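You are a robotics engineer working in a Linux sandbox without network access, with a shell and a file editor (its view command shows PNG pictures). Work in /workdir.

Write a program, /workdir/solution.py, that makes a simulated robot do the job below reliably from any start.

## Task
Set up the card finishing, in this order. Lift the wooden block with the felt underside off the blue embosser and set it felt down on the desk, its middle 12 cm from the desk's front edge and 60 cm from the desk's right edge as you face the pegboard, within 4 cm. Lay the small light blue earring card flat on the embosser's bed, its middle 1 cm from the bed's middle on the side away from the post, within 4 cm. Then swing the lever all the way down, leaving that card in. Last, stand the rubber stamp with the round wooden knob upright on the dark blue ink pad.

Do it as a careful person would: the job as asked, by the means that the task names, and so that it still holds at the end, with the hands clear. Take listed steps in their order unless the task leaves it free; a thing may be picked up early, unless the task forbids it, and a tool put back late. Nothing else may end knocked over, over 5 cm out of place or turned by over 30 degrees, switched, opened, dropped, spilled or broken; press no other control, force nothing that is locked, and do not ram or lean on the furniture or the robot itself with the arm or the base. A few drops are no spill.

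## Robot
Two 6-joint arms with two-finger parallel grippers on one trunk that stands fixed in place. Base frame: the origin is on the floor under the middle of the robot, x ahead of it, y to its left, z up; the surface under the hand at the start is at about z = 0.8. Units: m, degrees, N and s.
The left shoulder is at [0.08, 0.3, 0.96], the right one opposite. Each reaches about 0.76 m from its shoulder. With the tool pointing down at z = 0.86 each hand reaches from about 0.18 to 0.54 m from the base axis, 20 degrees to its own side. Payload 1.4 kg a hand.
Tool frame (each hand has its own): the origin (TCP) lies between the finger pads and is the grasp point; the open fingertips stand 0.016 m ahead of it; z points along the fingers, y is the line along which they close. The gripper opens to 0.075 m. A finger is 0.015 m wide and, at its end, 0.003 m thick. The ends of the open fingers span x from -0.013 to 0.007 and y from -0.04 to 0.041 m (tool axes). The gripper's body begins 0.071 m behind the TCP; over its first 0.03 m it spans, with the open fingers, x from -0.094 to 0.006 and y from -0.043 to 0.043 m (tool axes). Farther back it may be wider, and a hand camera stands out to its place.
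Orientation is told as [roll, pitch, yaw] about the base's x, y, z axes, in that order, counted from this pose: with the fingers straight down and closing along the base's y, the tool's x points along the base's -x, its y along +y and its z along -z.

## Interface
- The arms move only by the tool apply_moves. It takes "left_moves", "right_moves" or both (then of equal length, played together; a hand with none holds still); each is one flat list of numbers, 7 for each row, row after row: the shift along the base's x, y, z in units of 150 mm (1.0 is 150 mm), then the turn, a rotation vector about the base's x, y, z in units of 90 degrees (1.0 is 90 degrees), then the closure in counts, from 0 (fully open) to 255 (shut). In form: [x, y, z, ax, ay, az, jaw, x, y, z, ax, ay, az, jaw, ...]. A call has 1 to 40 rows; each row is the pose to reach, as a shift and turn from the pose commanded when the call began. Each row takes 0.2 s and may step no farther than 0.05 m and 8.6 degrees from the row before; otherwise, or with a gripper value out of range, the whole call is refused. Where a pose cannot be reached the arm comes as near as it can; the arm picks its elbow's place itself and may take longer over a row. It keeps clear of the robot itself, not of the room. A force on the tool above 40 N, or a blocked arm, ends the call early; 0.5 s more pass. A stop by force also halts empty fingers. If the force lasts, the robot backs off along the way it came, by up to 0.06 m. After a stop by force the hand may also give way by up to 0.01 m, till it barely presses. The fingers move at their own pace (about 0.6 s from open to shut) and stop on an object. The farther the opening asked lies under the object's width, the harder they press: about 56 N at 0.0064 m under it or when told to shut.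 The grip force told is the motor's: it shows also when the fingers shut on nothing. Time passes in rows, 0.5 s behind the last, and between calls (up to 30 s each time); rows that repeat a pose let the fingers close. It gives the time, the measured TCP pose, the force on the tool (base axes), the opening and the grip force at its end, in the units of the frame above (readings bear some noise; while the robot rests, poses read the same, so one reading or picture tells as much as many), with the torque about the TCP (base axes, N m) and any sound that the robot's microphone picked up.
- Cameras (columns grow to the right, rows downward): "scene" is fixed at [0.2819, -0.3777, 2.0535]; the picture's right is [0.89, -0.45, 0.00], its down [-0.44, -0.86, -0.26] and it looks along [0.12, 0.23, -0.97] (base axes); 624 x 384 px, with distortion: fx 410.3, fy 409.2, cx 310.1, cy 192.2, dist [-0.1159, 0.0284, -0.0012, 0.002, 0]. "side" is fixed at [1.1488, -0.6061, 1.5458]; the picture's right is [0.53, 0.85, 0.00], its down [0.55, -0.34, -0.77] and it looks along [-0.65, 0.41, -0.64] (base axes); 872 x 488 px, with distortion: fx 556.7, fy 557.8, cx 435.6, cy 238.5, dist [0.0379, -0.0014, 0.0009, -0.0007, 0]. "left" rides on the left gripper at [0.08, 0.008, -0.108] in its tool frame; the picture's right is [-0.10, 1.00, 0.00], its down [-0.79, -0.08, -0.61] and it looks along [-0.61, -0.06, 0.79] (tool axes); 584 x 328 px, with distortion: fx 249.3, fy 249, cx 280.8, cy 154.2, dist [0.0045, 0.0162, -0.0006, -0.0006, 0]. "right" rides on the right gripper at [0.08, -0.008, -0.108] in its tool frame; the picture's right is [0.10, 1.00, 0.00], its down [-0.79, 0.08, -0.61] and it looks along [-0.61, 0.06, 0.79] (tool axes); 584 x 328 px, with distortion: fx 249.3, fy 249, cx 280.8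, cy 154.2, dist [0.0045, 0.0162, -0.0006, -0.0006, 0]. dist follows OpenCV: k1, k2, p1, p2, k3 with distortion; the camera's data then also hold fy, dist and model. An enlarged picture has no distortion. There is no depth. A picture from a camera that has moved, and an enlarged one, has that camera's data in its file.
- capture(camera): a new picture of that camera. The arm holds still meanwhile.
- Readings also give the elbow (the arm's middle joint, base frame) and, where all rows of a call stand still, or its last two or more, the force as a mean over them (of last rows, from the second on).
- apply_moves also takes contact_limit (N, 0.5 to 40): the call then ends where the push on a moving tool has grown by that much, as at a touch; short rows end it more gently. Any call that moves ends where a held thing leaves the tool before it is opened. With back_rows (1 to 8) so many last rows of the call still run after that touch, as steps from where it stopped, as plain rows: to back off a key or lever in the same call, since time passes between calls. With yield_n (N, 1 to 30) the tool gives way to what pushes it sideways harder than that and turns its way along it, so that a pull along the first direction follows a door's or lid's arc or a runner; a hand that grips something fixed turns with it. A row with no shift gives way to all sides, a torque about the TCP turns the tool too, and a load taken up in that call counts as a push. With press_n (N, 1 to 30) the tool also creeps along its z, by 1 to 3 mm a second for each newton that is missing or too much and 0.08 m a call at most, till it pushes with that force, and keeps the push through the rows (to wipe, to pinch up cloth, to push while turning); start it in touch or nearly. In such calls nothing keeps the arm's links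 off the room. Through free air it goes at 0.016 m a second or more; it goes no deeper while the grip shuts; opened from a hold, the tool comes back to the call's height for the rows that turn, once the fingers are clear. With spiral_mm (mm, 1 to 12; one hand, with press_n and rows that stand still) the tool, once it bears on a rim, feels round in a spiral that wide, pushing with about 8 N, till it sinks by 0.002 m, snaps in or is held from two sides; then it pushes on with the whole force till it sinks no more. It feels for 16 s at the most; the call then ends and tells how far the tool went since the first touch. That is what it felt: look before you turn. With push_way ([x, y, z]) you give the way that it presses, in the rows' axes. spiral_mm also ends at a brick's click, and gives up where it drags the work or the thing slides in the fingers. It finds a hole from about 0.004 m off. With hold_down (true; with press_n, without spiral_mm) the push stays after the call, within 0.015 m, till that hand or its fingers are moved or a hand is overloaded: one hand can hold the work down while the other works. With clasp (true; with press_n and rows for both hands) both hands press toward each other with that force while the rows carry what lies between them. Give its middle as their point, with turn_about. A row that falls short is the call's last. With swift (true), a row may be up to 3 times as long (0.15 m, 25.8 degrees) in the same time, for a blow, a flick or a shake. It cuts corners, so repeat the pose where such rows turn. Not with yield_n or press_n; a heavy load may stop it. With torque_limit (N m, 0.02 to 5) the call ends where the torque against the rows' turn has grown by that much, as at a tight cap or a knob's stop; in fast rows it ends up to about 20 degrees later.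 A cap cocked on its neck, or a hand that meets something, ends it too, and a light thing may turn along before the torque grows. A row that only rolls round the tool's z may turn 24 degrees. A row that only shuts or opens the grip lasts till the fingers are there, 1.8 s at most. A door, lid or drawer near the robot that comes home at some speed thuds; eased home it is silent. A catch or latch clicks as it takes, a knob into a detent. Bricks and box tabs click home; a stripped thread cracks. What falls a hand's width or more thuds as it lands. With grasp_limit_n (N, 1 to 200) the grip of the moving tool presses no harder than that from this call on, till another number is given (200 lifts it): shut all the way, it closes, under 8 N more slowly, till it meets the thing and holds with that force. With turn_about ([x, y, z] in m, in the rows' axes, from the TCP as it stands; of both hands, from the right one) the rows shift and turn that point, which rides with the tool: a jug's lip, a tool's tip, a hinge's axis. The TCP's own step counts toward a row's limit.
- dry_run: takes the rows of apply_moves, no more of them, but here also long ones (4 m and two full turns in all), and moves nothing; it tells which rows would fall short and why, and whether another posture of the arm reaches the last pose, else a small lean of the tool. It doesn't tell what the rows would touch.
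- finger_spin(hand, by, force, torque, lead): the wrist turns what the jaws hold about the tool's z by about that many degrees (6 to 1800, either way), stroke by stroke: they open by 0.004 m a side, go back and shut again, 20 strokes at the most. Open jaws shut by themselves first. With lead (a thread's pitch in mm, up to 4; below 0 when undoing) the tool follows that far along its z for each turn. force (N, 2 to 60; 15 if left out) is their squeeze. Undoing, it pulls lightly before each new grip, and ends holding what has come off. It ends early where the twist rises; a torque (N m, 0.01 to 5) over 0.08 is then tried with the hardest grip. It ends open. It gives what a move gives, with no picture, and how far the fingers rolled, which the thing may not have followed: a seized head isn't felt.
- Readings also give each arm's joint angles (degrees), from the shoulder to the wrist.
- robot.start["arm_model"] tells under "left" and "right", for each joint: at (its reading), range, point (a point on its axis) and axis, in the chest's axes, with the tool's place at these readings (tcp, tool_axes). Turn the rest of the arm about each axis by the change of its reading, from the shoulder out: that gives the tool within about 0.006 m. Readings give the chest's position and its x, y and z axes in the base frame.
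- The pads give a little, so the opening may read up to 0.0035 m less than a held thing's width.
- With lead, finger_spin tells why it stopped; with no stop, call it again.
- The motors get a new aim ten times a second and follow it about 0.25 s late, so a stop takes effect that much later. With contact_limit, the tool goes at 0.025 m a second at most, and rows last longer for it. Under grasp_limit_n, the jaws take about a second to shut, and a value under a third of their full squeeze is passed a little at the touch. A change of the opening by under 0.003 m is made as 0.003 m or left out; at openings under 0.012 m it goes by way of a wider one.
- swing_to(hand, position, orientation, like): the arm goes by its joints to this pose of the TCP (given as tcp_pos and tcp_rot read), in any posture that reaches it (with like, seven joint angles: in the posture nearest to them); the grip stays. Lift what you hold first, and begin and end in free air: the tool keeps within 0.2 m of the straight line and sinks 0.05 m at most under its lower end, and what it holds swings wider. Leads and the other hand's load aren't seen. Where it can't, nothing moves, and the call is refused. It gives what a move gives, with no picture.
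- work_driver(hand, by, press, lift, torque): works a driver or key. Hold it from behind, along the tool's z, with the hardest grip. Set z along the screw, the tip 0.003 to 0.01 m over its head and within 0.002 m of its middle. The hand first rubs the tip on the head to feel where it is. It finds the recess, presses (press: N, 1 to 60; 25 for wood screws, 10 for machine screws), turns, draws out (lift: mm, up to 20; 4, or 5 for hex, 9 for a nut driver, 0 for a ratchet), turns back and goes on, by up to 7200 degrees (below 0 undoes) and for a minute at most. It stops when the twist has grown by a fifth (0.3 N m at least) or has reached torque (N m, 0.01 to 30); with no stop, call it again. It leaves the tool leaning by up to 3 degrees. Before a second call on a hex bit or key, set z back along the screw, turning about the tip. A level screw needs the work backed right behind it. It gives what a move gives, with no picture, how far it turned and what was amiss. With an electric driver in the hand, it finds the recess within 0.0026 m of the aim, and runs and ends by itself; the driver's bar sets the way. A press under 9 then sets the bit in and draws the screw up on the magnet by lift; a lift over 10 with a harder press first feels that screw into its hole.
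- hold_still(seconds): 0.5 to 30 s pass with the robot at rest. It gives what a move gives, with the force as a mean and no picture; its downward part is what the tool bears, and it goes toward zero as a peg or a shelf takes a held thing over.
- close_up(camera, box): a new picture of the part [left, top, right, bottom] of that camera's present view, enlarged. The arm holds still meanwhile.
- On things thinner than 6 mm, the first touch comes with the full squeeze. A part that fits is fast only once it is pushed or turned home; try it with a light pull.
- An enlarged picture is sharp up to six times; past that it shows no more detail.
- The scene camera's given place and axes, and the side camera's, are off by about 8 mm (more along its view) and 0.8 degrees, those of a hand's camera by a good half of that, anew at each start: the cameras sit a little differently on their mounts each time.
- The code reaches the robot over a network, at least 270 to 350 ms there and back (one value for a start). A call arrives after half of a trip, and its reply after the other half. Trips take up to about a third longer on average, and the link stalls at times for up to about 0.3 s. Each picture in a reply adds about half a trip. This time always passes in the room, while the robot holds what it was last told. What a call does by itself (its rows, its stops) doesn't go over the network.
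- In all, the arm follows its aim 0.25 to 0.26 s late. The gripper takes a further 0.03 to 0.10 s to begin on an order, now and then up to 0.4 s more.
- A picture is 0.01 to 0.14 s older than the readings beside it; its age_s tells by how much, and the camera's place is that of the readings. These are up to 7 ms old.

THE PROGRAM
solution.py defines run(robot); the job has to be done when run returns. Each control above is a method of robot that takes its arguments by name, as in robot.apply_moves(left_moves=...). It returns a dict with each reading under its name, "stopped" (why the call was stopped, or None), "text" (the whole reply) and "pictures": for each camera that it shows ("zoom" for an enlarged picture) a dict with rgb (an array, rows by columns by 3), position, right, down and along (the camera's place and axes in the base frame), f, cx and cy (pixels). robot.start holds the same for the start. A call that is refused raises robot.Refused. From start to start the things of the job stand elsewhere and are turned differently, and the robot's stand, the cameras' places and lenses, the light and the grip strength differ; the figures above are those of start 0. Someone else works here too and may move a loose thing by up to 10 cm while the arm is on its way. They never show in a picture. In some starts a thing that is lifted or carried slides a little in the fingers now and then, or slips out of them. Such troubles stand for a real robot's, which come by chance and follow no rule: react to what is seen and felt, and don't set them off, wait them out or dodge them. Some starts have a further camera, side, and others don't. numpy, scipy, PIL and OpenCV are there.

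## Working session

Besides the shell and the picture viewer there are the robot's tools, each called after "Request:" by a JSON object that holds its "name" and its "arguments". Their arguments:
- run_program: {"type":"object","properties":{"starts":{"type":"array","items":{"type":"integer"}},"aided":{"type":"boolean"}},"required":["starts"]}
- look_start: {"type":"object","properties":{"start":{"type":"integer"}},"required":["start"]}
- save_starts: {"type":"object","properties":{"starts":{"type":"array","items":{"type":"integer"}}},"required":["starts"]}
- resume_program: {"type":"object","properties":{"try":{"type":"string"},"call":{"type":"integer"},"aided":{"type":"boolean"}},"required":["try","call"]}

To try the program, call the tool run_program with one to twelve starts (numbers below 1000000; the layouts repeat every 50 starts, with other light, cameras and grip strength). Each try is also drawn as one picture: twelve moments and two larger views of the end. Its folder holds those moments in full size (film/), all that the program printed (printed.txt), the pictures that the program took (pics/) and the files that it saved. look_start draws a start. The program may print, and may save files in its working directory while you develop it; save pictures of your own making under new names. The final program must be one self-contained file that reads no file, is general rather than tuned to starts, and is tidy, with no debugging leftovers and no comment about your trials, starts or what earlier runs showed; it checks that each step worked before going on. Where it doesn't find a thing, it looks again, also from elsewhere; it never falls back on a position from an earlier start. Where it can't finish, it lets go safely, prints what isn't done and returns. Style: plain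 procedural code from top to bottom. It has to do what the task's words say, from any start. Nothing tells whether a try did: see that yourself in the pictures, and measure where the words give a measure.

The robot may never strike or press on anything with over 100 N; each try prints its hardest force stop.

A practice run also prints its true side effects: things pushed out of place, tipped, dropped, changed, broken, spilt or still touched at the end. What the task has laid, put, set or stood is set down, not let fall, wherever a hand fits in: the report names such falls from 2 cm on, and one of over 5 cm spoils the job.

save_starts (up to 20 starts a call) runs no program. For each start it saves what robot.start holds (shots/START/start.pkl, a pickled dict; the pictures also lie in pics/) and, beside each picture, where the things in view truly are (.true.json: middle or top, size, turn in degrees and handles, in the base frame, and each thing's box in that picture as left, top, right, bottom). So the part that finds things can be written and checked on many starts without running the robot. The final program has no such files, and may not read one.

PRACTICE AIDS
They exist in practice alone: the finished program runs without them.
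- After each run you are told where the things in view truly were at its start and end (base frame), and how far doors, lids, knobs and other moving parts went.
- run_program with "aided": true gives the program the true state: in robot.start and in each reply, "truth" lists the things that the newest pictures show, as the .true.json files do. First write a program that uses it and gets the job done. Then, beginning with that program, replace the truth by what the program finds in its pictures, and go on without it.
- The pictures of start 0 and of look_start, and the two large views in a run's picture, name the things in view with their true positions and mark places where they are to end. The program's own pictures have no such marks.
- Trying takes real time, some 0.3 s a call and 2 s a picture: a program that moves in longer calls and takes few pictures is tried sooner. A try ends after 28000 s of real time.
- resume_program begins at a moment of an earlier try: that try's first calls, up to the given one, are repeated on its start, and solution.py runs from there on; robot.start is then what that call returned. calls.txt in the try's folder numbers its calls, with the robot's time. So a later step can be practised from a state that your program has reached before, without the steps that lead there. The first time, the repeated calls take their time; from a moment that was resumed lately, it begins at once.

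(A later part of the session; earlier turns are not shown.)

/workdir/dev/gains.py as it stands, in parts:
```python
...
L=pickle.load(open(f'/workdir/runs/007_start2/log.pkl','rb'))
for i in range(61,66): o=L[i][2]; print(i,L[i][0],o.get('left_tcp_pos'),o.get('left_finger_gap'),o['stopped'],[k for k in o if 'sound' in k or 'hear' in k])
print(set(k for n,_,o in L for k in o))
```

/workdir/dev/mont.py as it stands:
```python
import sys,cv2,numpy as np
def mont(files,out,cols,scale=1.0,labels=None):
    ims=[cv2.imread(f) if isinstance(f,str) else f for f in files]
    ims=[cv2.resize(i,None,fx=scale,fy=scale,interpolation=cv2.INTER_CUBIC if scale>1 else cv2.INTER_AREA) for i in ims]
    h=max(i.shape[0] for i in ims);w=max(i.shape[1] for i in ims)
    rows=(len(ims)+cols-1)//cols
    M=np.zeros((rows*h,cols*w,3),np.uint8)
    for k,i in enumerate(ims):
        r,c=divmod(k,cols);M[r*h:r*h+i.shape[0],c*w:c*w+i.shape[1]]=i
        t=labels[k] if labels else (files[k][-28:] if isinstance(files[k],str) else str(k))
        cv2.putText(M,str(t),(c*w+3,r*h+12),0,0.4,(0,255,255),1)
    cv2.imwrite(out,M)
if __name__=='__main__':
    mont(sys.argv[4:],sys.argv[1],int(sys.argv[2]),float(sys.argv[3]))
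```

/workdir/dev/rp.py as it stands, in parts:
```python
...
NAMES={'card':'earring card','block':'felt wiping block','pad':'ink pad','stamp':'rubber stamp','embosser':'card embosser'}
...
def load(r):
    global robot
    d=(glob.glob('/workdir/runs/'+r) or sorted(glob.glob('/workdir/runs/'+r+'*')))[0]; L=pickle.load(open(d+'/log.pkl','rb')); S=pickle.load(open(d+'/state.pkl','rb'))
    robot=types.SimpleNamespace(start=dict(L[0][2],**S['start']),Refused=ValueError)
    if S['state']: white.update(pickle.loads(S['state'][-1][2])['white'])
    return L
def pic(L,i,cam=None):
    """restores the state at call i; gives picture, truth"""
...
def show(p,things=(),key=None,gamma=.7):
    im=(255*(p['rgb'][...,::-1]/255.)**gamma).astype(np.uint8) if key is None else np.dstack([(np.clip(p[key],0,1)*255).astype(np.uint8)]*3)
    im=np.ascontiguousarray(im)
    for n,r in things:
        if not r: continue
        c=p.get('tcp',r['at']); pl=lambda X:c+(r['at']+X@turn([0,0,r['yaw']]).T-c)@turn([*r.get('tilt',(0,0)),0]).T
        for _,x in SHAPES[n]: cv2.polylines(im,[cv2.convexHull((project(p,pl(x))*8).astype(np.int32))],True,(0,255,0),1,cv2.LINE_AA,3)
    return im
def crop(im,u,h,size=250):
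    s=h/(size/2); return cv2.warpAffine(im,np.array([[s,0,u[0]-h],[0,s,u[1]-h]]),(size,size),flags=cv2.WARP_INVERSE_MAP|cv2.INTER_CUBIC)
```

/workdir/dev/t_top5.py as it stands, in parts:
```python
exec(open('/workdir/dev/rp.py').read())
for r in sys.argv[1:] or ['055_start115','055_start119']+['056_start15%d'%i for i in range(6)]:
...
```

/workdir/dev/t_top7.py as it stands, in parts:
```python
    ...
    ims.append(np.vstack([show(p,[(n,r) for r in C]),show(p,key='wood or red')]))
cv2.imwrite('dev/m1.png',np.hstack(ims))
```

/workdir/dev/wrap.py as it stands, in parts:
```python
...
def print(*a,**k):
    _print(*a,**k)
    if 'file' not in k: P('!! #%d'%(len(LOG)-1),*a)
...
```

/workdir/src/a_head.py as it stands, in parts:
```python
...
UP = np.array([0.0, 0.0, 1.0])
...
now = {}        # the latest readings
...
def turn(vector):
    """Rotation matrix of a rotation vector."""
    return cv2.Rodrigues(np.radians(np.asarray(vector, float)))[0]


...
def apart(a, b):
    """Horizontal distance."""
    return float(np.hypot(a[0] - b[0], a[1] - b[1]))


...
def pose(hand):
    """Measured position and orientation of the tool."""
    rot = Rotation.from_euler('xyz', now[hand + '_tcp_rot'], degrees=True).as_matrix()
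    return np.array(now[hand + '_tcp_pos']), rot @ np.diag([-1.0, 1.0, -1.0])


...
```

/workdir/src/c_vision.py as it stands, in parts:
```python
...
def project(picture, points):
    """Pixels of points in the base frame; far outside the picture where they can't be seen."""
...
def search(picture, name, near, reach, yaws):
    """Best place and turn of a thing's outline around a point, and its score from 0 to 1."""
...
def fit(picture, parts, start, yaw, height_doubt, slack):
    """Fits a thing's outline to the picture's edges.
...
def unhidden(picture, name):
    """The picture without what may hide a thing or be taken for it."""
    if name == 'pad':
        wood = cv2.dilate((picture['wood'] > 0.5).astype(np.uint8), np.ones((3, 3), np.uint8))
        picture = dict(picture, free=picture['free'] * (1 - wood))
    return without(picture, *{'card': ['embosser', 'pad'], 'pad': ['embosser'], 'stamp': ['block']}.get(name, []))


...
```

```bash
cd /workdir; for s in 157 160; do echo "=========== $s"; awk '/DROPPED/{f=1} f' runs/057_start$s/log.txt | grep -v -E "grip 0.075|== let_go|travel left \[112|scene sees (block|card)" | cut -c1-140 | head -48; done; echo ======= 152; awk '/DROPPED/{f=1} f' runs/057_start152/log.txt | grep -B4 -E "^!!" | cut -c1-140
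```

```text
=========== 157
DROPPED stamp[435 174 833] y113 t56
!! #32 stand_stamp: the held thing left the tool (test)
== stand_stamp #38 t=90
 #42 scene sees toppled stamp NONE
 #43 grip 0.055 -> 0.055 0.0 stamp[429 169 816] y115 t89
 #45 travel left [369 187 930] err [-1 1 1] q [20 22  0 89 69 90  0]
 #46 left sees stamp NONE
 #46 left sees toppled stamp [429 164 802] y-155 tilt -2 -1 a0.76 v0.93 err [-0 -5 3] yaw 90
== turn_toppled_stamp #46 t=112 left
 #48 travel left [362 133 883] err [-1 -0 -2] q [ 40   8   0 122  30 125  58]
 #49 left sees toppled stamp [422 160 799] y-156 tilt -2 -2 a0.88 v1.00 err [-7 -9 -0] yaw 89
 #50 move [373 139 855] err [-3 1 -2] 1  
 #51 left sees toppled stamp [424 163 798] y-156 tilt -2 -2 a0.99 v1.00 err [-5 -6 -1] yaw 89
 #55 move [404 154 817] err [-7 0 2] 2 * 
#56 STOPPED stopped in row 1 (left hand): the force on the tool passed its limit at 40 N (the readings are from after the stop); the command
!! #56 stand_stamp: stopped in row 1 (left hand): the force on the tool passed its limit at 40 N (the readings are from after the stop); the
 #58 grip 0.074 -> 0.0739 0.2 
== stand_stamp #62 t=142
 #65 scene sees toppled stamp NONE
 #66 grip 0.055 -> 0.0552 0.0 stamp[429 169 816] y115 t89
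 #68 travel left [369 187 930] err [-1 0 2] q [20 22  0 89 69 90  0]
 #69 left sees stamp NONE
 #69 left sees toppled stamp [429 163 803] y-155 tilt -1 -0 a0.78 v0.90 err [-0 -6 4] yaw 90
== turn_toppled_stamp #69 t=160 left
 #71 travel left [362 133 884] err [-1 0 -2] q [ 40   9   0 122  31 125  58]
 #72 left sees toppled stamp [422 160 799] y-156 tilt -3 -2 a0.89 v1.00 err [-7 -9 0] yaw 89
 #73 move [373 139 855] err [-1 2 -2] 1  
 #74 left sees toppled stamp [424 162 798] y-156 tilt -2 -2 a0.94 v1.00 err [-5 -7 -1] yaw 89
 #78 move [404 154 817] err [-6 1 3] 2 * 
#79 STOPPED stopped in row 1 (left hand): the force on the tool passed its limit at 40 N (the readings are from after the stop); the command
!! #79 stand_stamp: stopped in row 1 (left hand): the force on the tool passed its limit at 40 N (the readings are from after the stop); the
 #81 grip 0.058 -> 0.0574 0.1 
== stand_stamp #85 t=191
 #88 scene sees toppled stamp NONE
 #89 grip 0.055 -> 0.0547 0.2 stamp[435 165 816] y123 t89
 #91 travel left [375 181 930] err [-1 -1 4] q [21 24  0 86 70 90  0]
 #92 left sees stamp NONE
 #92 left sees toppled stamp [435 159 803] y-147 tilt -1 -0 a0.81 v0.86 err [-0 -6 4] yaw 90
== turn_toppled_stamp #92 t=209 left
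 #94 travel left [373 119 884] err [0 0 -3] q [ 41  16   0 113  39 128  69]
 #95 left sees toppled stamp [426 154 797] y-149 tilt -2 -2 a0.80 v1.00 err [-9 -11 -2] yaw 88
 #96 move [381 127 853] err [-1 2 -2] 0  
 #97 left sees toppled stamp [429 158 796] y-148 tilt -2 -2 a0.99 v1.00 err [-6 -7 -3] yaw 89
 #101 move [411 146 815] err [-6 -0 3] 2 * 
#102 STOPPED stopped in row 1 (left hand): the force on the tool passed its limit at 40 N (the readings are from after the stop); the comman
!! #102 stand_stamp: stopped in row 1 (left hand): the force on the tool passed its limit at 40 N (the readings are from after the stop); th
 #104 grip 0.057 -> 0.0566 0.1 
== stand_stamp #108 t=239
=========== 160
DROPPED stamp[351 218 834] y37 t52
!! #32 stand_stamp: the held thing left the tool (test)
== stand_stamp #38 t=86
 #41 scene sees toppled stamp [352 262 800] y67 tilt 0 -0 a0.56 v1.00 err [7 40 1] yaw 26
 #42 grip 0.055 -> 0.055 0.1 stamp[345 222 816] y41 t89
 #44 travel left [282 251 930] err [1 0 0] q [ 12   2   0 115  64  90   0]
 #45 left sees stamp NONE
 #45 left sees toppled stamp [341 213 804] y128 tilt 0 -0 a0.73 v0.81 err [-4 -9 5] yaw 87
== turn_toppled_stamp #45 t=103 left
 #47 travel left [295 270 884] err [0 1 1] q [ -8 -19   0 146  30  57 -52]
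 #48 left sees toppled stamp [348 219 805] y130 tilt 1 0 a0.90 v0.98 err [3 -3 6] yaw 89
 #49 move [314 259 860] err [-3 -1 -3] 1  
 #50 left sees toppled stamp [347 217 802] y129 tilt 0 -1 a0.84 v1.00 err [2 -5 3] yaw 88
 #54 move [333 234 821] err [-4 1 -1] 1 * 
#55 STOPPED stopped in row 1 (left hand): the force on the tool passed its limit at 40 N (the readings are from after the stop); the command
!! #55 stand_stamp: stopped in row 1 (left hand): the force on the tool passed its limit at 40 N (the readings are from after the stop); the
 #57 grip 0.074 -> 0.0735 0.1 
== stand_stamp #61 t=132
 #64 scene sees toppled stamp [353 262 800] y66 tilt 0 -0 a0.58 v1.00 err [8 40 1] yaw 25
 #65 grip 0.055 -> 0.0549 0.1 stamp[345 222 816] y41 t89
 #67 travel left [282 250 930] err [0 -1 -0] q [ 13   1   0 115  64  90   0]
 #68 left sees stamp NONE
 #68 left sees toppled stamp [341 212 803] y129 tilt 0 -1 a0.72 v0.82 err [-4 -10 4] yaw 88
== turn_toppled_stamp #68 t=150 left
 #70 travel left [294 269 883] err [-0 0 0] q [ -8 -20   0 147  30  57 -51]
 #71 left sees toppled stamp [347 219 805] y130 tilt 1 0 a0.87 v0.98 err [2 -3 6] yaw 89
 #72 move [313 259 860] err [-3 -1 -2] 1  
 #73 left sees toppled stamp [347 217 801] y129 tilt 0 -1 a0.89 v0.96 err [2 -5 2] yaw 88
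 #77 move [333 234 820] err [-4 1 0] 1 * 
 #78 grip 0.000 -> 0.0304 28.1 stamp[350 220 816] y39 t90
 #79 move [333 234 892] err [-1 -0 0] 0  stamp[343 219 886] y40 t89
 #82 move [347 217 874] err [1 -1 -0] 1 * stamp[354 219 859] y-21 t2
 #83 move [347 217 852] err [-1 1 1] 1  stamp[353 221 840] y-22 t2
 #84 move [347 217 842] err [1 3 11] 2  stamp[354 222 840] y-22 t3
 #86 grip 0.055 -> 0.0554 0.1 stamp[355 223 839] y-22 t0
 #90 travel left [290 233 930] err [0 1 -0] q [ 16   4   0 112  64  90  -1]
 #91 left sees stamp [348 222 808] y-22 tilt -2 2 a1.00 v1.00 err [-7 -1 8] yaw -0
 #91 left sees toppled stamp NONE
 #93 travel left [337 230 947] err [-4 1 -4] q [ 16   4   0 108  60  87 -19]
 #94 left sees stamp [352 223 806] y-23 tilt -2 0 a1.00 v1.00 err [-3 0 6] yaw -1
 #95 move [345 228 914] err [-1 1 -2] 0  
 #96 left sees stamp [352 224 803] y-23 tilt -2 0 a1.00 v1.00 err [-3 1 3] yaw -1
 #97 move [352 224 864] err [-3 0 -2] 1 * 
 #98 grip 0.000 -> 0.0302 26.8 stamp[355 224 839] y-22 t0
 #99 move [349 224 889] err [1 0 2] 0  stamp[356 223 869] y-22 t0
 #100 move [316 107 889] err [-1 1 -2] 0 * stamp[325 113 863] y-2 t1
 #101 left sees stamp [317 108 826] y-3 tilt -3 -2 a0.94 v0.64 err [-8 -5 2] yaw -1
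 #101 left sees pad [323 93 806] y-3 tilt -1 2 a0.72 v0.78 err [-5 -5 6] yaw -1
======= 152
DROPPED stamp[486 239 816] y91 t89
!! #34 stand_stamp: the held thing left the tool (test)
--
 #73 move [487 257 888] err [1 -1 -1] 1  stamp[487 237 886] y7 t89
 #76 move [488 235 870] err [-1 -0 -1] 0 * stamp[482 231 852] y-28 t10
 #77 move [488 235 848] err [3 2 12] 2  stamp[486 232 844] y-28 t11
 #79 grip 0.055 -> 0.0554 0.1 stamp[489 231 839] y-30 t0
!! #83 stand_stamp: the arm fell short of a pose
--
 #99 left sees stamp [476 230 805] y-31 tilt 3 1 a0.81 v1.00 err [-13 -1 5] yaw -1
 #100 move [476 230 866] err [-1 -0 -1] 0 * 
 #101 grip 0.000 -> 0.0294 28.7 stamp[490 230 839] y-30 t0
#102 STOPPED stopped in row 9 (left hand): the held thing left the tool; the commanded pose is now the measured one
!! #102 stand_stamp: stopped in row 9 (left hand): the held thing left the tool; the commanded pose is now the measured one
--
 #118 left sees stamp [474 232 805] y-27 tilt 2 1 a0.92 v1.00 err [-12 0 5] yaw 0
 #119 move [474 232 866] err [-1 0 -2] 0 * 
 #120 grip 0.000 -> 0.0302 28.2 stamp[486 232 839] y-27 t0
#121 STOPPED stopped in row 10 (left hand): the held thing left the tool; the commanded pose is now the measured one
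!! #121 stand_stamp: stopped in row 10 (left hand): the held thing left the tool; the commanded pose is now the measured one
--
 #138 move [472 232 865] err [-3 -1 -2] 1 * 
 #139 grip 0.000 -> 0.0294 28.6 stamp[485 232 839] y-27 t0
 #140 move [469 232 889] err [0 -1 1] 0  stamp[486 232 868] y-27 t0
#141 STOPPED stopped in row 11 (left hand): the held thing left the tool; the commanded pose is now the measured one
!! #141 stand_stamp: stopped in row 11 (left hand): the held thing left the tool; the commanded pose is now the measured one
--
 #179 move [471 207 888] err [-2 1 -2] 0  stamp[465 191 884] y2 t89
 #182 move [470 185 870] err [-0 0 -1] 0 * stamp[464 180 856] y-31 t9
 #183 move [470 185 848] err [1 1 8] 1  stamp[465 179 843] y-32 t9
 #185 grip 0.055 -> 0.0551 0.1 stamp[467 181 839] y-34 t0
!! #189 stand_stamp: the arm fell short of a pose
--
 #214 grip 0.055 -> 0.0546 0.1 stamp[373 131 854] y-87 t0
 #216 left sees stamp [369 143 816] y-91 tilt 0 1 a0.89 v1.00 err [-4 12 1] yaw -4
 #216 left sees pad [368 142 796] y-90 tilt 0 1 a0.87 v0.72 err [-2 7 -4] yaw -3
 #219 travel left [112 596 1000] err [-0 -1 -5] q [-80   7   0  93  71  90   0]
!! #220 True
```

```bash
cd /workdir; grep -E "left sees stamp|grip 0.000|travel left \[[3-5]|STOPPED|DROPPED|sees pad" runs/057_start152/log.txt | cut -c1-120; python3 - <<'EOF'
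exec(open('/workdir/dev/rp.py').read())
L=load('057_start152')
for i in (80,81,82,83): print(i,L[i][0],L[i][2]['left_tcp_pos'],L[i][2]['left_joint angles'],L[i][2]['text'][:260].replace('\n',' ') if i==83 else '')
ims=[]
for i in (27,99,118,137,205,210):
    j=max(k for k in range(i+1) if L[k][0]=='capture' and L[k][1]['camera']=='left')
    p,T=pic(L,j); ims.append(show(p,[(n,r) for n,r,_ in L[j][1]['found']])); print(j,mount)
cv2.imwrite('dev/m1.png',np.vstack([np.hstack(ims[:3]),np.hstack(ims[3:])]))
EOF
```

```text
 #24 travel left [529 292 940] err [0 1 4] q [  1  51   0  39  81  87 -17]
 #25 left sees stamp [537 297 803] y81 tilt -1 2 a1.00 v1.00 err [-3 3 3] yaw -3
 #27 left sees stamp [535 299 801] y81 tilt -1 2 a1.00 v1.00 err [-5 5 1] yaw -3
 #30 grip 0.000 -> 0.0302 28.2 stamp[539 295 839] y84 t0
DROPPED stamp[486 239 816] y91 t89
 #46 travel left [424 248 930] err [-1 0 2] q [ 8 32  0 75 73 90  0]
 #47 left sees stamp NONE
 #49 travel left [412 241 878] err [-0 0 -3] q [ 11   1   0 135   5  96   7]
 #54 grip 0.000 -> 0.0304 27.9 stamp[488 238 816] y92 t89
 #64 travel left [431 248 930] err [-0 1 -3] q [ 8 34  0 72 74 90  0]
 #65 left sees stamp NONE
 #67 travel left [484 318 877] err [0 0 3] q [ -12   44    0   70   78   52 -108]
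 #72 grip 0.000 -> 0.0304 28.4 stamp[483 241 816] y8 t89
 #93 travel left [433 239 930] err [-1 1 1] q [ 9 34  0 71 74 90  0]
 #94 left sees stamp [478 231 808] y-31 tilt 2 3 a0.94 v1.00 err [-11 -0 8] yaw -1
 #96 travel left [465 229 947] err [-2 1 -7] q [ 9 33  0 70 69 93 18]
 #97 left sees stamp [476 230 807] y-31 tilt 2 1 a0.87 v1.00 err [-13 -1 7] yaw -1
 #99 left sees stamp [476 230 805] y-31 tilt 3 1 a0.81 v1.00 err [-13 -1 5] yaw -1
 #101 grip 0.000 -> 0.0294 28.7 stamp[490 230 839] y-30 t0
#102 STOPPED stopped in row 9 (left hand): the held thing left the tool; the commanded pose is now the measured one
 #112 travel left [428 238 930] err [-2 1 2] q [ 9 32  0 74 74 90  0]
 #113 left sees stamp [474 233 807] y-28 tilt 1 2 a0.97 v1.00 err [-12 1 7] yaw -1
 #115 travel left [460 230 947] err [-4 -1 -7] q [ 9 32  0 72 68 93 20]
 #116 left sees stamp [472 231 807] y-27 tilt 2 0 a0.93 v1.00 err [-14 -1 7] yaw -0
 #118 left sees stamp [474 232 805] y-27 tilt 2 1 a0.92 v1.00 err [-12 0 5] yaw 0
 #120 grip 0.000 -> 0.0302 28.2 stamp[486 232 839] y-27 t0
#121 STOPPED stopped in row 10 (left hand): the held thing left the tool; the commanded pose is now the measured one
 #131 travel left [428 241 930] err [-2 1 2] q [ 9 33  0 74 74 90  0]
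 #132 left sees stamp [474 233 807] y-28 tilt 1 2 a0.98 v1.00 err [-11 0 7] yaw -2
 #134 travel left [460 231 947] err [-2 1 -6] q [ 9 31  0 73 68 93 19]
 #135 left sees stamp [471 231 807] y-28 tilt 2 1 a0.94 v1.00 err [-14 -2 7] yaw -2
 #137 left sees stamp [472 232 804] y-27 tilt 2 1 a0.89 v1.00 err [-13 -1 4] yaw -1
 #139 grip 0.000 -> 0.0294 28.6 stamp[485 232 839] y-27 t0
#141 STOPPED stopped in row 11 (left hand): the held thing left the tool; the commanded pose is now the measured one
 #151 travel left [428 193 930] err [-2 2 3] q [16 35  0 69 75 90  0]
 #152 left sees stamp NONE
 #154 travel left [490 188 891] err [-1 -0 4] q [11 51  0 51 78 90 36]
 #159 grip 0.000 -> 0.0304 28.4 stamp[469 185 816] y-59 t89
 #170 travel left [408 202 930] err [0 1 -4] q [16 31  0 77 72 90  0]
 #171 left sees stamp NONE
 #173 travel left [472 269 877] err [-0 -1 2] q [  -5   39    0   77   73   52 -105]
 #178 grip 0.000 -> 0.0302 26.6 stamp[465 192 816] y3 t89
 #199 travel left [412 196 930] err [-2 3 2] q [16 31  0 76 73 90  0]
 #200 left sees stamp [455 184 809] y-35 tilt 2 3 a0.97 v1.00 err [-12 3 9] yaw -1
 #202 travel left [441 183 949] err [-1 0 -5] q [16 30  0 74 67 93 20]
 #203 left sees stamp [454 182 808] y-35 tilt 3 1 a0.88 v1.00 err [-13 1 8] yaw -1
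 #205 left sees stamp [454 182 805] y-34 tilt 3 1 a0.89 v1.00 err [-13 1 5] yaw -0
 #207 grip 0.000 -> 0.0294 28.7 stamp[467 180 839] y-33 t0
 #210 left sees stamp [372 136 825] y-87 tilt 1 -2 a0.75 v0.68 err [-3 11 -1] yaw -1
 #210 left sees pad [369 142 796] y-91 tilt -0 1 a0.90 v0.75 err [-1 7 -4] yaw -4
 #216 left sees stamp [369 143 816] y-91 tilt 0 1 a0.89 v1.00 err [-4 12 1] yaw -4
 #216 left sees pad [368 142 796] y-90 tilt 0 1 a0.87 v0.72 err [-2 7 -4] yaw -3
80 apply_moves [0.4676, 0.1978, 0.8909] [36.1, 43.2, 0.0, 89.6, 56.6, 142.1, -78.9] 
81 apply_moves [0.4677, 0.1971, 0.9244] [36.2, 40.0, 0.0, 86.9, 62.5, 142.1, -78.8] 
82 apply_moves [0.4669, 0.198, 0.9934] [36.2, 35.7, 0.0, 77.9, 76.6, 142.1, -78.8] 
83 apply_moves [0.4334, 0.253, 0.9929] [18.8, 34.3, 0.0, 61.2, 87.5, 109.6, -29.5] clock: 207.5 left_tcp_pos: [0.4334, 0.253, 0.9929] left_tcp_rot: [15.8, 12.2, -47.1] left_contact_force: [1.6, -0.4, 0.2] left_moment: [0.06, 0.0, -0.06] left_finger_gap: 0.0554 left_gripper_force: 0.0 left_joint angles: [18.8, 34.3, 0.0, 61.2, 87.5, 109.6, -2
27 {'right': array([ 0.002, -0.001, -0.   ]), 'left': array([0.002, 0.006, 0.003])}
99 {'right': array([ 0.002, -0.001, -0.   ]), 'left': array([0.002, 0.006, 0.003])}
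118 {'right': array([ 0.002, -0.001, -0.   ]), 'left': array([0.002, 0.006, 0.003])}
137 {'right': array([ 0.002, -0.001, -0.   ]), 'left': array([0.002, 0.006, 0.003])}
205 {'right': array([ 0.002, -0.001, -0.   ]), 'left': array([0.002, 0.006, 0.003])}
210 {'right': array([ 0.002, -0.001, -0.   ]), 'left': array([0.002, 0.006, 0.003])}
```

View /workdir/dev/m1.png

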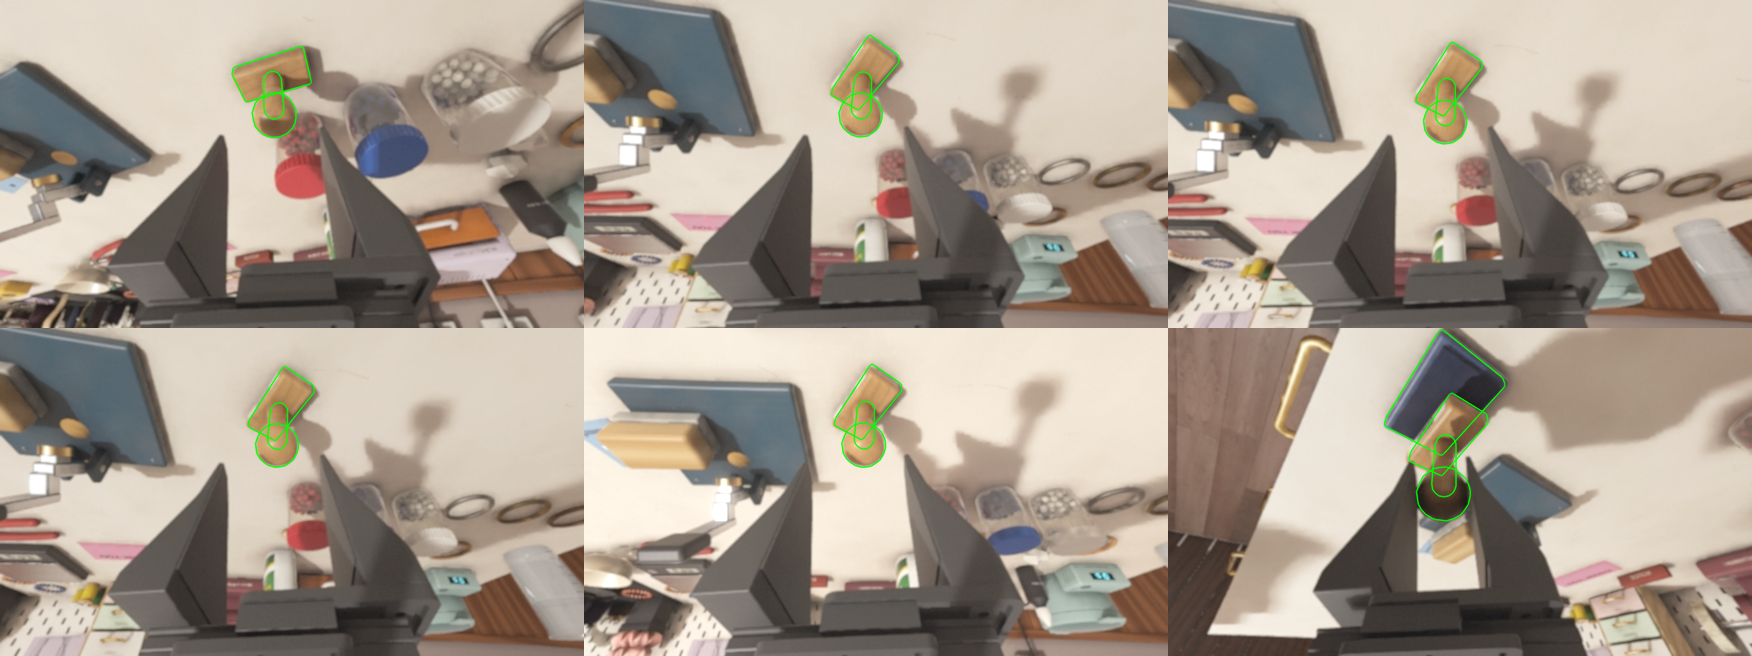

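```bash
cd /workdir; cat > dev/t_gap.py <<'EOF'
import glob,re,collections
rows=[]
for f in sorted(glob.glob('/workdir/runs/0[3-9]*/log.txt')):
    Ls=open(f).read().split('\n'); last=None
    for i,l in enumerate(Ls):
        m=re.search(r'left sees stamp .* err \[(\S+) (\S+) (\S+)\]',l)
        if m: last=tuple(int(x) for x in m.groups())
        m=re.search(r'grip 0.000 -> (0\.0[23]\d*) (\S+) stamp.* t(\d+)',l)
        if m and int(m.group(3))<20:
            out='ok'
            for k in Ls[i+1:i+30]:
                if 'DROPPED' in k: out='test'; break
                if 'left the tool' in k: out='SLIP'; break
                if 'grip 0.05' in k: break
            rows.append((f.split('/')[3],float(m.group(1)),float(m.group(2)),last,out))
print(collections.Counter((r[1],r[4]) for r in rows))
for r in rows:
    if r[4]=='SLIP' or r[1]<.0299: print(r)
import numpy as np
E=np.array([r[3] for r in rows]); print(len(E),E.mean(0),E.std(0))
EOF
python3 dev/t_gap.py; python3 - <<'EOF'
import pickle
L=pickle.load(open('/workdir/runs/057_start152/log.pkl','rb'))
t=L[83][2]['text']; print(t[-500:])
for i in (101,102,120,121,139,140,141): print(i,L[i][2]['left_tcp_pos'],L[i][2]['left_finger_gap'],L[i][2]['left_gripper_force'],[ (x['centre'],x['tilt']) for x in L[i][2].get('truth') or [] if 'stamp' in x['name']], L[i][2]['text'][-200:].replace('\n',' ') if L[i][2]['stopped'] else '')
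EOF
```

```text
Counter({(0.0302, 'ok'): 29, (0.0301, 'ok'): 26, (0.03, 'ok'): 25, (0.0304, 'ok'): 18, (0.0303, 'ok'): 13, (0.0302, 'test'): 9, (0.0303, 'test'): 8, (0.0299, 'ok'): 7, (0.03, 'test'): 6, (0.0301, 'test'): 4, (0.0304, 'test'): 4, (0.0302, 'SLIP'): 3, (0.0298, 'ok'): 2, (0.0299, 'test'): 2, (0.0294, 'SLIP'): 2, (0.0253, 'SLIP'): 1, (0.0296, 'ok'): 1, (0.0305, 'ok'): 1, (0.0306, 'ok'): 1, (0.0297, 'ok'): 1, (0.0307, 'test'): 1, (0.0294, 'ok'): 1})
('037_start26', 0.0253, 30.8, (-13, 7, 2), 'SLIP')
('039_start30', 0.0298, 27.1, (-13, -2, 0), 'ok')
('039_start30', 0.0298, 27.0, (-13, -2, 1), 'ok')
('039_start33', 0.0296, 28.0, (-9, 11, 1), 'ok')
('052_start83', 0.0297, 28.7, (-1, 3, -4), 'ok')
('053_start100', 0.0302, 27.9, (-4, 6, 5), 'SLIP')
('056_start152', 0.0302, 28.4, (-11, 0, 4), 'SLIP')
('057_start152', 0.0294, 28.7, (-13, -1, 5), 'SLIP')
('057_start152', 0.0302, 28.2, (-12, 0, 5), 'SLIP')
('057_start152', 0.0294, 28.6, (-13, -1, 4), 'SLIP')
('057_start152', 0.0294, 28.7, (-13, 1, 5), 'ok')
165 [-5.48484848  0.99393939  4.17575758] [2.87435065 4.73093875 2.25079519]
); short by 0.002 m and 4.0 degrees)
right_tcp_pos: [0.1117, -0.5952, 0.9996]
right_tcp_rot: [-0.1, -9.5, -80.1]
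right_contact_force: [0.8, -0.5, 0.2]
right_moment: [0.07, -0.01, 0.03]
right_finger_gap: 0.0749
right_gripper_force: 0.0
right_joint angles: [-80.0, 7.0, 0.0, 91.8, 71.7, 90.1, 0.0]
right_elbow: [0.0689, -0.3508, 1.222]
left joints allow a turn about the tool's z of: [90.0, -10.0]
chest position: [0.0001, 0.0001, 0.9602]
chest axes: [[1.0, 0.0, 0.0], [0.0, 1.0, 0.0], [0.0, 0.0, 1.0]]
101 [0.4737, 0.2307, 0.8608] 0.0294 28.7 [([0.49, 0.23, 0.839], 0)] 
102 [0.4744, 0.2294, 0.8902] 0.0 42.3 [([0.486, 0.232, 0.839], 0)] osition: [0.0001, 0.0001, 0.9602] chest axes: [[1.0, 0.0, 0.0], [0.0, 1.0, 0.0], [0.0, 0.0, 1.0]] stopped in row 9 (left hand): the held thing left the tool; the commanded pose is now the measured one
120 [0.4724, 0.2328, 0.8626] 0.0302 28.2 [([0.486, 0.232, 0.839], 0)] 
121 [0.472, 0.2313, 0.8911] 0.0 29.7 [([0.485, 0.233, 0.839], 0)] sition: [0.0001, 0.0001, 0.9602] chest axes: [[1.0, 0.0, 0.0], [0.0, 1.0, 0.0], [0.0, 0.0, 1.0]] stopped in row 10 (left hand): the held thing left the tool; the commanded pose is now the measured one
139 [0.4692, 0.2321, 0.8607] 0.0294 28.6 [([0.485, 0.232, 0.839], 0)] 
140 [0.4696, 0.231, 0.89] 0.0294 28.6 [([0.486, 0.232, 0.868], 0)] 
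141 [0.3744, 0.1468, 0.8886] 0.0 41.5 [([0.472, 0.182, 0.816], 89)] sition: [0.0001, 0.0001, 0.9602] chest axes: [[1.0, 0.0, 0.0], [0.0, 1.0, 0.0], [0.0, 0.0, 1.0]] stopped in row 11 (left hand): the held thing left the tool; the commanded pose is now the measured one
```

```bash
cd /workdir; cat > dev/t_knob.py <<'EOF'
exec(open('/workdir/dev/rp.py').read())
import os
rows=[]
for d in sorted(glob.glob('/workdir/runs/0[3-9]*')):
    r=os.path.basename(d)
    if r<'037' or not os.path.exists(d+'/log.pkl'): continue
    try: L=load(r)
    except Exception as e: continue
    err=None; T={}; seen=True
    for i,(c,k,o) in enumerate(L):
        now.update(o); T.update({t['name']:t for t in o.get('truth') or []})
        if c!='capture' or k['camera']!='left' or 'rubber stamp' not in T: continue
        f=[x for n,x,_ in k.get('found',[]) if n=='stamp' and x]
        if not f: continue
        f=f[0]; p,R=pose('left'); t=T['rubber stamp']
        knob=R.T@turn([*f['tilt'],0])@(f['at']+.063*UP-p) ; knob2=R.T@(f['at']+.063*UP-p)
        e=f['at']-np.r_[t['centre'][:2],t['foot_top_z'][0]]
        if now['left_gripper_force']>4 and now['left_finger_gap']>.02:
            if not seen: rows.append((r,i,now['left_finger_gap'],lean,*(err*1e3),*tl,*(knob*1e3),f['agree']))
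            seen=True
        else: err=R.T@e; seen=False; lean=np.degrees(np.arccos(-R[2,2])); tl=f['tilt']
pickle.dump(rows,open('dev/knob.pkl','wb'))
A=np.array([r[2:] for r in rows]); print(len(A)); print('gap lean err(tool xyz) tilt(2) knob(tool xyz) agree'); print(A.mean(0)); print(A.std(0))
print(np.corrcoef(A.T)[[7,9]].round(2))
for r in sorted(rows,key=lambda r:r[9])[:8]+sorted(rows,key=lambda r:r[9])[-3:]+sorted(rows,key=lambda r:r[2])[:6]: print(r[0],r[1],r[2],np.round(r[3:-1]),round(r[-1],2))
EOF
time python3 dev/t_knob.py
```

```text
106
gap lean err(tool xyz) tilt(2) knob(tool xyz) agree
[ 0.03  10.981  5.489 -1.087 -5.275 -0.153 -1.159 -3.076  0.331 -0.736  0.891]
[0.001 2.92  3.54  3.195 2.275 1.755 2.242 3.631 1.899 3.823 0.099]
[[ 0.3   0.15 -0.3   0.12  0.1   0.03  0.37  1.    0.09 -0.61  0.54]
 [-0.02 -0.21  0.17 -0.06 -0.22 -0.08 -0.3  -0.61 -0.12  1.   -0.45]]
039_start36 191 0.0302 [ 10.   6.  -2.  -8.  -1.  -3. -14.   3.  11.] 0.68
037_start26 171 0.0252 [ 18.  13.   1.  -7.   1.  -0. -12.   1.   3.] 0.97
051_start72 182 0.0299 [ 10.   6.  -0.   1.  -2.  -1. -11.  -1.   5.] 0.74
051_start74 182 0.03 [ 10.   6.  -1.  -7.  -3.  -3. -11.   2.   5.] 0.73
051_start71 177 0.0301 [ 10.   6.  -2.  -7.   2.  -5. -11.  -1.  13.] 0.84
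040_start56 176 0.0302 [ 10.   8.  -1.  -6.  -1.  -4. -11.  -5.   4.] 0.64
053_start107 339 0.03 [ 10.   2.  -3.  -2.  -2.  -3. -10.  -1.   3.] 0.82
038_start22 199 0.0301 [ 10.   9.   3.  -5.  -4.  -1. -10.  -0.   2.] 0.78
053_start104 316 0.03 [10. -1. -3. -3. -0. -3.  3.  1. -6.] 0.97
041_start70 220 0.0305 [10.  6.  2. -5.  1.  2.  4.  0.  4.] 0.94
052_start125 220 0.0304 [17.  4. -2. -7. -0. -1.  5. -0.  2.] 0.99
037_start26 171 0.0252 [ 18.  13.   1.  -7.   1.  -0. -12.   1.   3.] 0.97
057_start152 210 0.0294 [10. 12.  2. -7.  3.  1. -7.  1.  2.] 0.75
039_start33 187 0.0296 [18. 13.  1. -5. -1. -1. -3.  3. -1.] 0.99
052_start83 206 0.0297 [18.  4.  1.  3. -2. -1. -2.  3. -4.] 0.96
039_start30 201 0.0298 [10. 13.  1. -3.  5. -3. -8.  4.  3.] 0.71
039_start30 225 0.0298 [10. 13.  1. -3.  5. -3. -6.  5.  2.] 0.68
real	0m4.895s
user	0m3.574s
sys	0m1.235s
```

```bash
cd /workdir; cat > dev/t_knob2.py <<'EOF'
exec(open('/workdir/dev/rp.py').read())
ims=[]
for r,i in (('037_start26',171),('057_start152',210),('039_start33',187),('039_start30',201),('052_start83',206),('053_start104',316),('041_start70',220),('052_start125',220),('039_start36',191),('051_start71',177)):
    L=load(r); p,T=pic(L,i); P,R=pose('left'); im=show(p,gamma=.5); u=project(p,P); s=70/180
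    im=crop(im,u,70,360)
    for x,z in [(x,0) for x in (-.015,-.0075,0,.0075)]+[(0,.016),(0,-.016)]:
        for y in ((-.015,.015,0) if x==0 and z==0 else (-.015,.015)):
            q=(project(p,P+R@[x,y,z])-u)/s+180; cv2.circle(im,tuple(int(v) for v in q),2,(0,0,255) if x==0 and z==0 else (0,255,0) if z==0 else (255,0,0),-1)
    cv2.putText(im,'%s %.1f'%(r,now['left_finger_gap']*1e3),(5,15),0,.5,(0,255,255)); ims.append(im)
cv2.imwrite('dev/m1.png',np.vstack([np.hstack(ims[:5]),np.hstack(ims[5:])]))
EOF
python3 dev/t_knob2.py; awk '/== stand_stamp/{f=1} f' runs/037_start26/log.txt | head -22 | cut -c1-150
```

```text
== stand_stamp #157 t=371
 #159 travel right [112 -595 1000] err [2 -0 -1] q [-80   7   0  92  71  90   0]
 #160 scene sees block NONE
 #160 scene sees card NONE
 #161 grip 0.055 -> 0.055 0.0 stamp[554 238 839] y-59 t0
 #163 travel left [533 255 937] err [-2 1 3] q [  5  40   0  58  65  83 -23]
 #164 left sees stamp [543 245 803] y-58 tilt 1 1 a0.97 v0.98 err [-11 7 3] yaw 1
 #165 move [530 251 909] err [-1 -1 2] 0  
 #166 left sees stamp [541 245 802] y-58 tilt 1 -0 a0.94 v1.00 err [-13 7 2] yaw 1
 #167 move [541 245 863] err [-2 -0 0] 0 * 
 #168 grip 0.000 -> 0.0253 30.8 stamp[556 235 839] y-61 t0
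 #169 move [539 245 891] err [-4 1 -9] 1  stamp[551 236 857] y-61 t1
 #170 move [406 201 891] err [-3 0 -0] 0 * stamp[424 199 868] y-28 t2
 #171 left sees stamp [416 203 827] y-26 tilt 2 1 a0.97 v0.54 err [-8 4 -1] yaw 2
 #171 left sees pad [417 202 789] y-27 tilt 2 4 a0.98 v0.73 err [3 4 -11] yaw -1
 #172 move [405 200 891] err [-2 0 -1] 0 * stamp[424 198 867] y-28 t2
 #173 move [405 200 857] err [1 0 19] 1  stamp[428 198 854] y-24 t0
#174 STOPPED stopped in row 10 (left hand): the held thing left the tool; the commanded pose is now the measured one
!! #174 stand_stamp: stopped in row 10 (left hand): the held thing left the tool; the commanded pose is now the measured one
== let_go #174 t=416
== stand_stamp #177 t=421
 #180 travel left [112 595 1000] err [-0 0 -1] q [-80   7   0  92  71  90   0]
```

View /workdir/dev/m1.png

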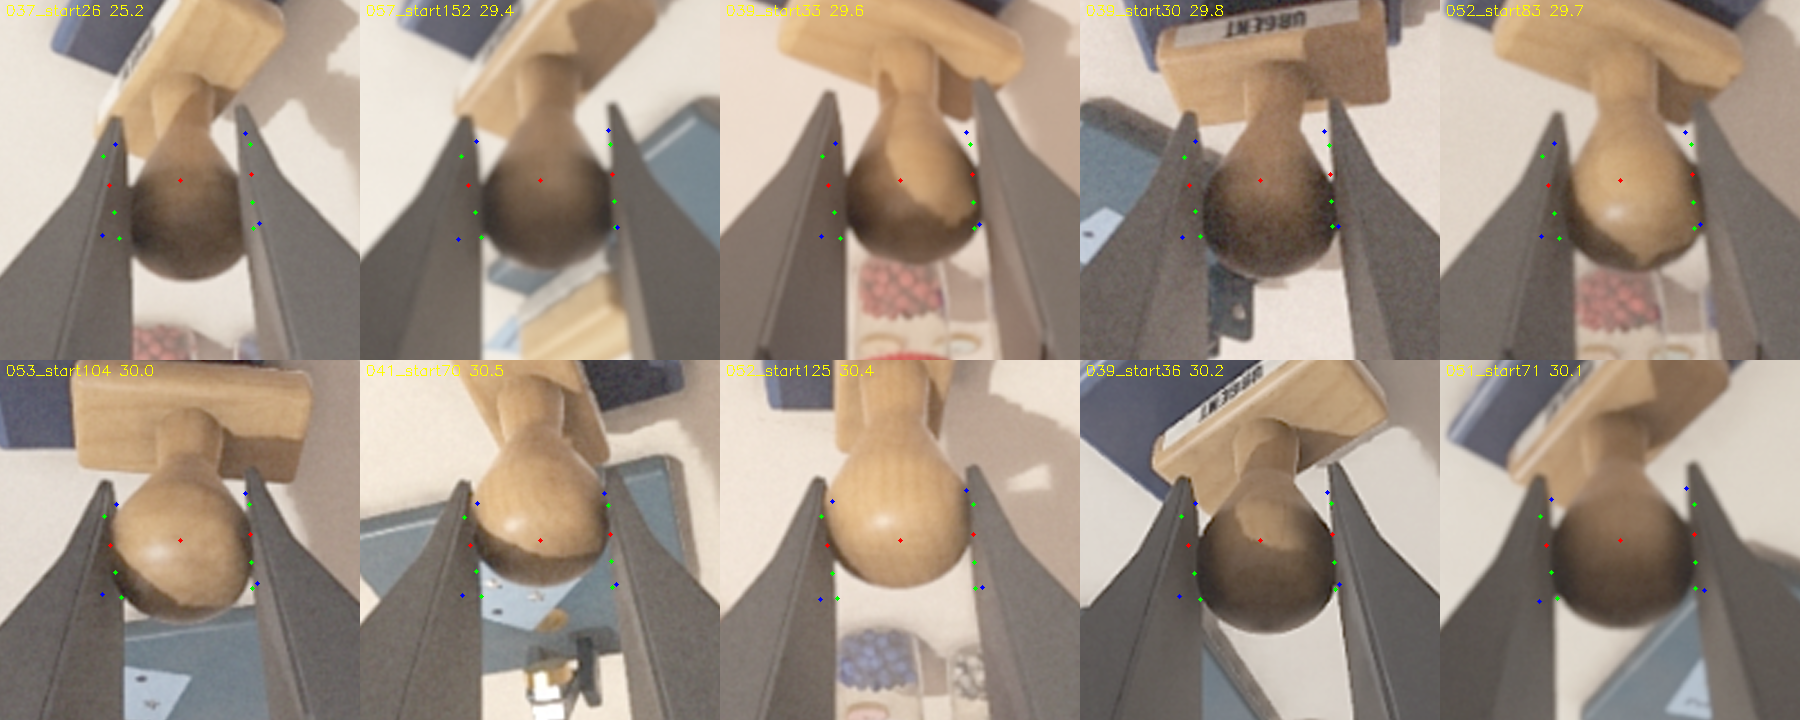

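```bash
cd /workdir; cat > dev/t_knob3.py <<'EOF'
exec(open('/workdir/dev/rp.py').read())
import os,collections
S=collections.defaultdict(list); keep=[]
for d in sorted(glob.glob('/workdir/runs/0[3-9]*')):
    r=os.path.basename(d)
    if r<'037' or not os.path.exists(d+'/log.pkl'): continue
    try: L=load(r)
    except Exception as e: continue
    T={}; last=None; done=False
    for i,(c,k,o) in enumerate(L):
        now.update(o); T.update({t['name']:t for t in o.get('truth') or []})
        if c=='apply_moves' and last and not done and now['left_gripper_force']>4 and now['left_finger_gap']>.02: keep.append((r,last)); done=True
        if c!='capture' or k['camera'] not in('left','right'): continue
        h=k['camera']; p,R=pose(h)
        for n,f,_ in k.get('found',[]):
            if not f or NAMES.get(n) not in T or T[NAMES[n]]['tilt']>3: continue
            t=T[NAMES[n]]; e=f['at']-np.r_[t['centre'][:2],t['foot_top_z'][0]]
            if np.linalg.norm(e)<.03: S[h,n,now[h+'_gripper_force']>4 and now[h+'_finger_gap']>.02].append(np.r_[R.T@e,e]*1e3)
            if n=='stamp': last=i
for k,v in sorted(S.items()): print(k,len(v),np.mean(v,0).round(1),np.std(v,0).round(1))
D=[]
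for r,i in keep[::2]:
    L=load(r); p,T=pic(L,i); t=T['rubber stamp']; near=L[i][1]['found'][0][2]; q=unhidden(p,'stamp')
    D.append((r,i,{k:v for k,v in q.items() if k in('position','right','down','along','f','fy','cx','cy','dist','tcp','tone','wood','free','camera')},np.r_[t['centre'][:2],t['foot_top_z'][0]],near,L[i][1]['found'][0][1],pose('left')[1]))
pickle.dump(D,open('dev/knobpics.pkl','wb')); print(len(D))
EOF
time python3 dev/t_knob3.py; cat > dev/t_knob4.py <<'EOF'
exec(open('/workdir/dev/rp.py').read())
D=pickle.load(open('dev/knobpics.pkl','rb')); B=rounded_box
def shape(l,w,z0,z1,d,pear,neck=.014):
    knob=B((d,)*3,(0,0,.078-d/2),d/2)
    if pear: knob=np.r_[knob,B((neck,)*3,(0,0,pear),neck/2)]
    return [('wood',B((l,w,z1-z0),(0,0,(z0+z1)/2),.002)),('wood',knob),('wood',B((neck,neck,.05),(0,0,.038),neck/2))]
for key in eval(sys.argv[1]):
    E=[];A=[];Tl=[]
    for r,i,p,true,near,old,R in D:
        f=fit(p,shape(*key),near,old['yaw'],.008,.009)
        if f and apart(f['at'],true)<.03: E.append(R.T@(f['at']-true)*1e3); A.append(f['agree']); Tl.append(f['tilt'])
    print(key,len(E),'agree %.3f min %.2f'%(np.mean(A),min(A)),'mean',np.mean(E,0).round(1),'sd',np.std(E,0).round(1),'tilt',np.mean(Tl,0).round(1),np.std(Tl,0).round(1),flush=True)
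EOF
time python3 dev/t_knob4.py "[(.058,.029,.0075,.0185,.03,0),(.058,.029,.0075,.0185,.032,0),(.062,.032,.0075,.0185,.032,0),(.062,.032,.0075,.0185,.032,.04),(.062,.032,.006,.02,.032,.04),(.060,.030,.006,.02,.032,.04),(.062,.032,.004,.018,.032,.04)]"
```

```text
('left', 'embosser', False) 79 [ 3.9  2.1  0.1 -1.7 -3.6  1.2] [6.3 3.1 5.6 4.1 5.1 6.3]
('left', 'pad', False) 108 [ 1.5 -2.  -3.3 -2.5 -1.6  3.1] [4.9 6.4 4.4 3.6 7.  4.6]
('left', 'pad', True) 136 [ 1.2 -3.  -1.9 -2.3 -2.7  1.8] [4.4 6.4 4.1 3.  7.2 3.8]
('left', 'stamp', False) 438 [ 5.  -1.2 -5.3 -5.5  0.1  4.3] [4.1 3.8 2.6 3.5 5.1 2.5]
('left', 'stamp', True) 118 [ 4.3 -1.8 -1.1 -4.8 -0.2  0.3] [4.5 5.  3.5 3.5 6.  3.1]
('right', 'block', False) 350 [-0.1  0.4  2.1 -0.5  1.5 -1.4] [4.3 3.9 3.8 2.6 5.1 3.9]
('right', 'card', False) 1175 [-0.6 -0.   1.6  0.5 -0.6 -1. ] [5.4 5.8 5.  5.7 6.9 3.1]
('right', 'embosser', False) 934 [ 0.6  1.1  0.6 -0.5  2.5  0. ] [5.2 5.1 5.1 3.5 5.1 6.1]
('right', 'pad', False) 111 [-2.4  1.   0.7  0.9  2.6 -0. ] [3.9 5.8 1.1 3.3 6.3 0.4]
('right', 'stamp', False) 110 [-1.9  0.8  0.5  0.6  2.   0. ] [4.4 6.  1.2 3.7 6.6 0. ]
53
(0.058, 0.029, 0.0075, 0.0185, 0.03, 0) 53 agree 0.937 min 0.83 mean [ 5.9 -0.7 -5.6] sd [3.2 3.1 2.2] tilt [-0.1 -1.4] [1.5 2.6]
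(0.058, 0.029, 0.0075, 0.0185, 0.032, 0) 53 agree 0.900 min 0.73 mean [ 0.4 -1.1 -0.5] sd [3.8 3.  2. ] tilt [0.9 0.7] [1.8 2.7]
(0.062, 0.032, 0.0075, 0.0185, 0.032, 0) 53 agree 0.930 min 0.82 mean [-0.3 -1.6  1.7] sd [2.8 3.1 2.1] tilt [0.9 0.1] [1.5 2.7]
(0.062, 0.032, 0.0075, 0.0185, 0.032, 0.04) 53 agree 0.927 min 0.82 mean [-0.4 -1.6  1.7] sd [2.9 3.1 2.1] tilt [0.9 0.1] [1.5 2.7]
(0.062, 0.032, 0.006, 0.02, 0.032, 0.04) 53 agree 0.920 min 0.79 mean [-1.3 -1.7  2.8] sd [2.9 3.1 2.1] tilt [1.  0.2] [1.6 2.7]
(0.06, 0.03, 0.006, 0.02, 0.032, 0.04) 53 agree 0.932 min 0.82 mean [ 0.2 -1.3  0.6] sd [2.9 3.1 2. ] tilt [0.8 0.3] [1.5 2.7]
(0.062, 0.032, 0.004, 0.018, 0.032, 0.04) 53 agree 0.927 min 0.81 mean [-0.  -1.6  2.8] sd [2.8 3.2 2.1] tilt [ 0.5 -0.8] [1.6 2.6]
real	0m7.809s
user	0m6.459s
sys	0m1.354s

real	0m23.792s
user	0m23.799s
sys	0m0.136s
```

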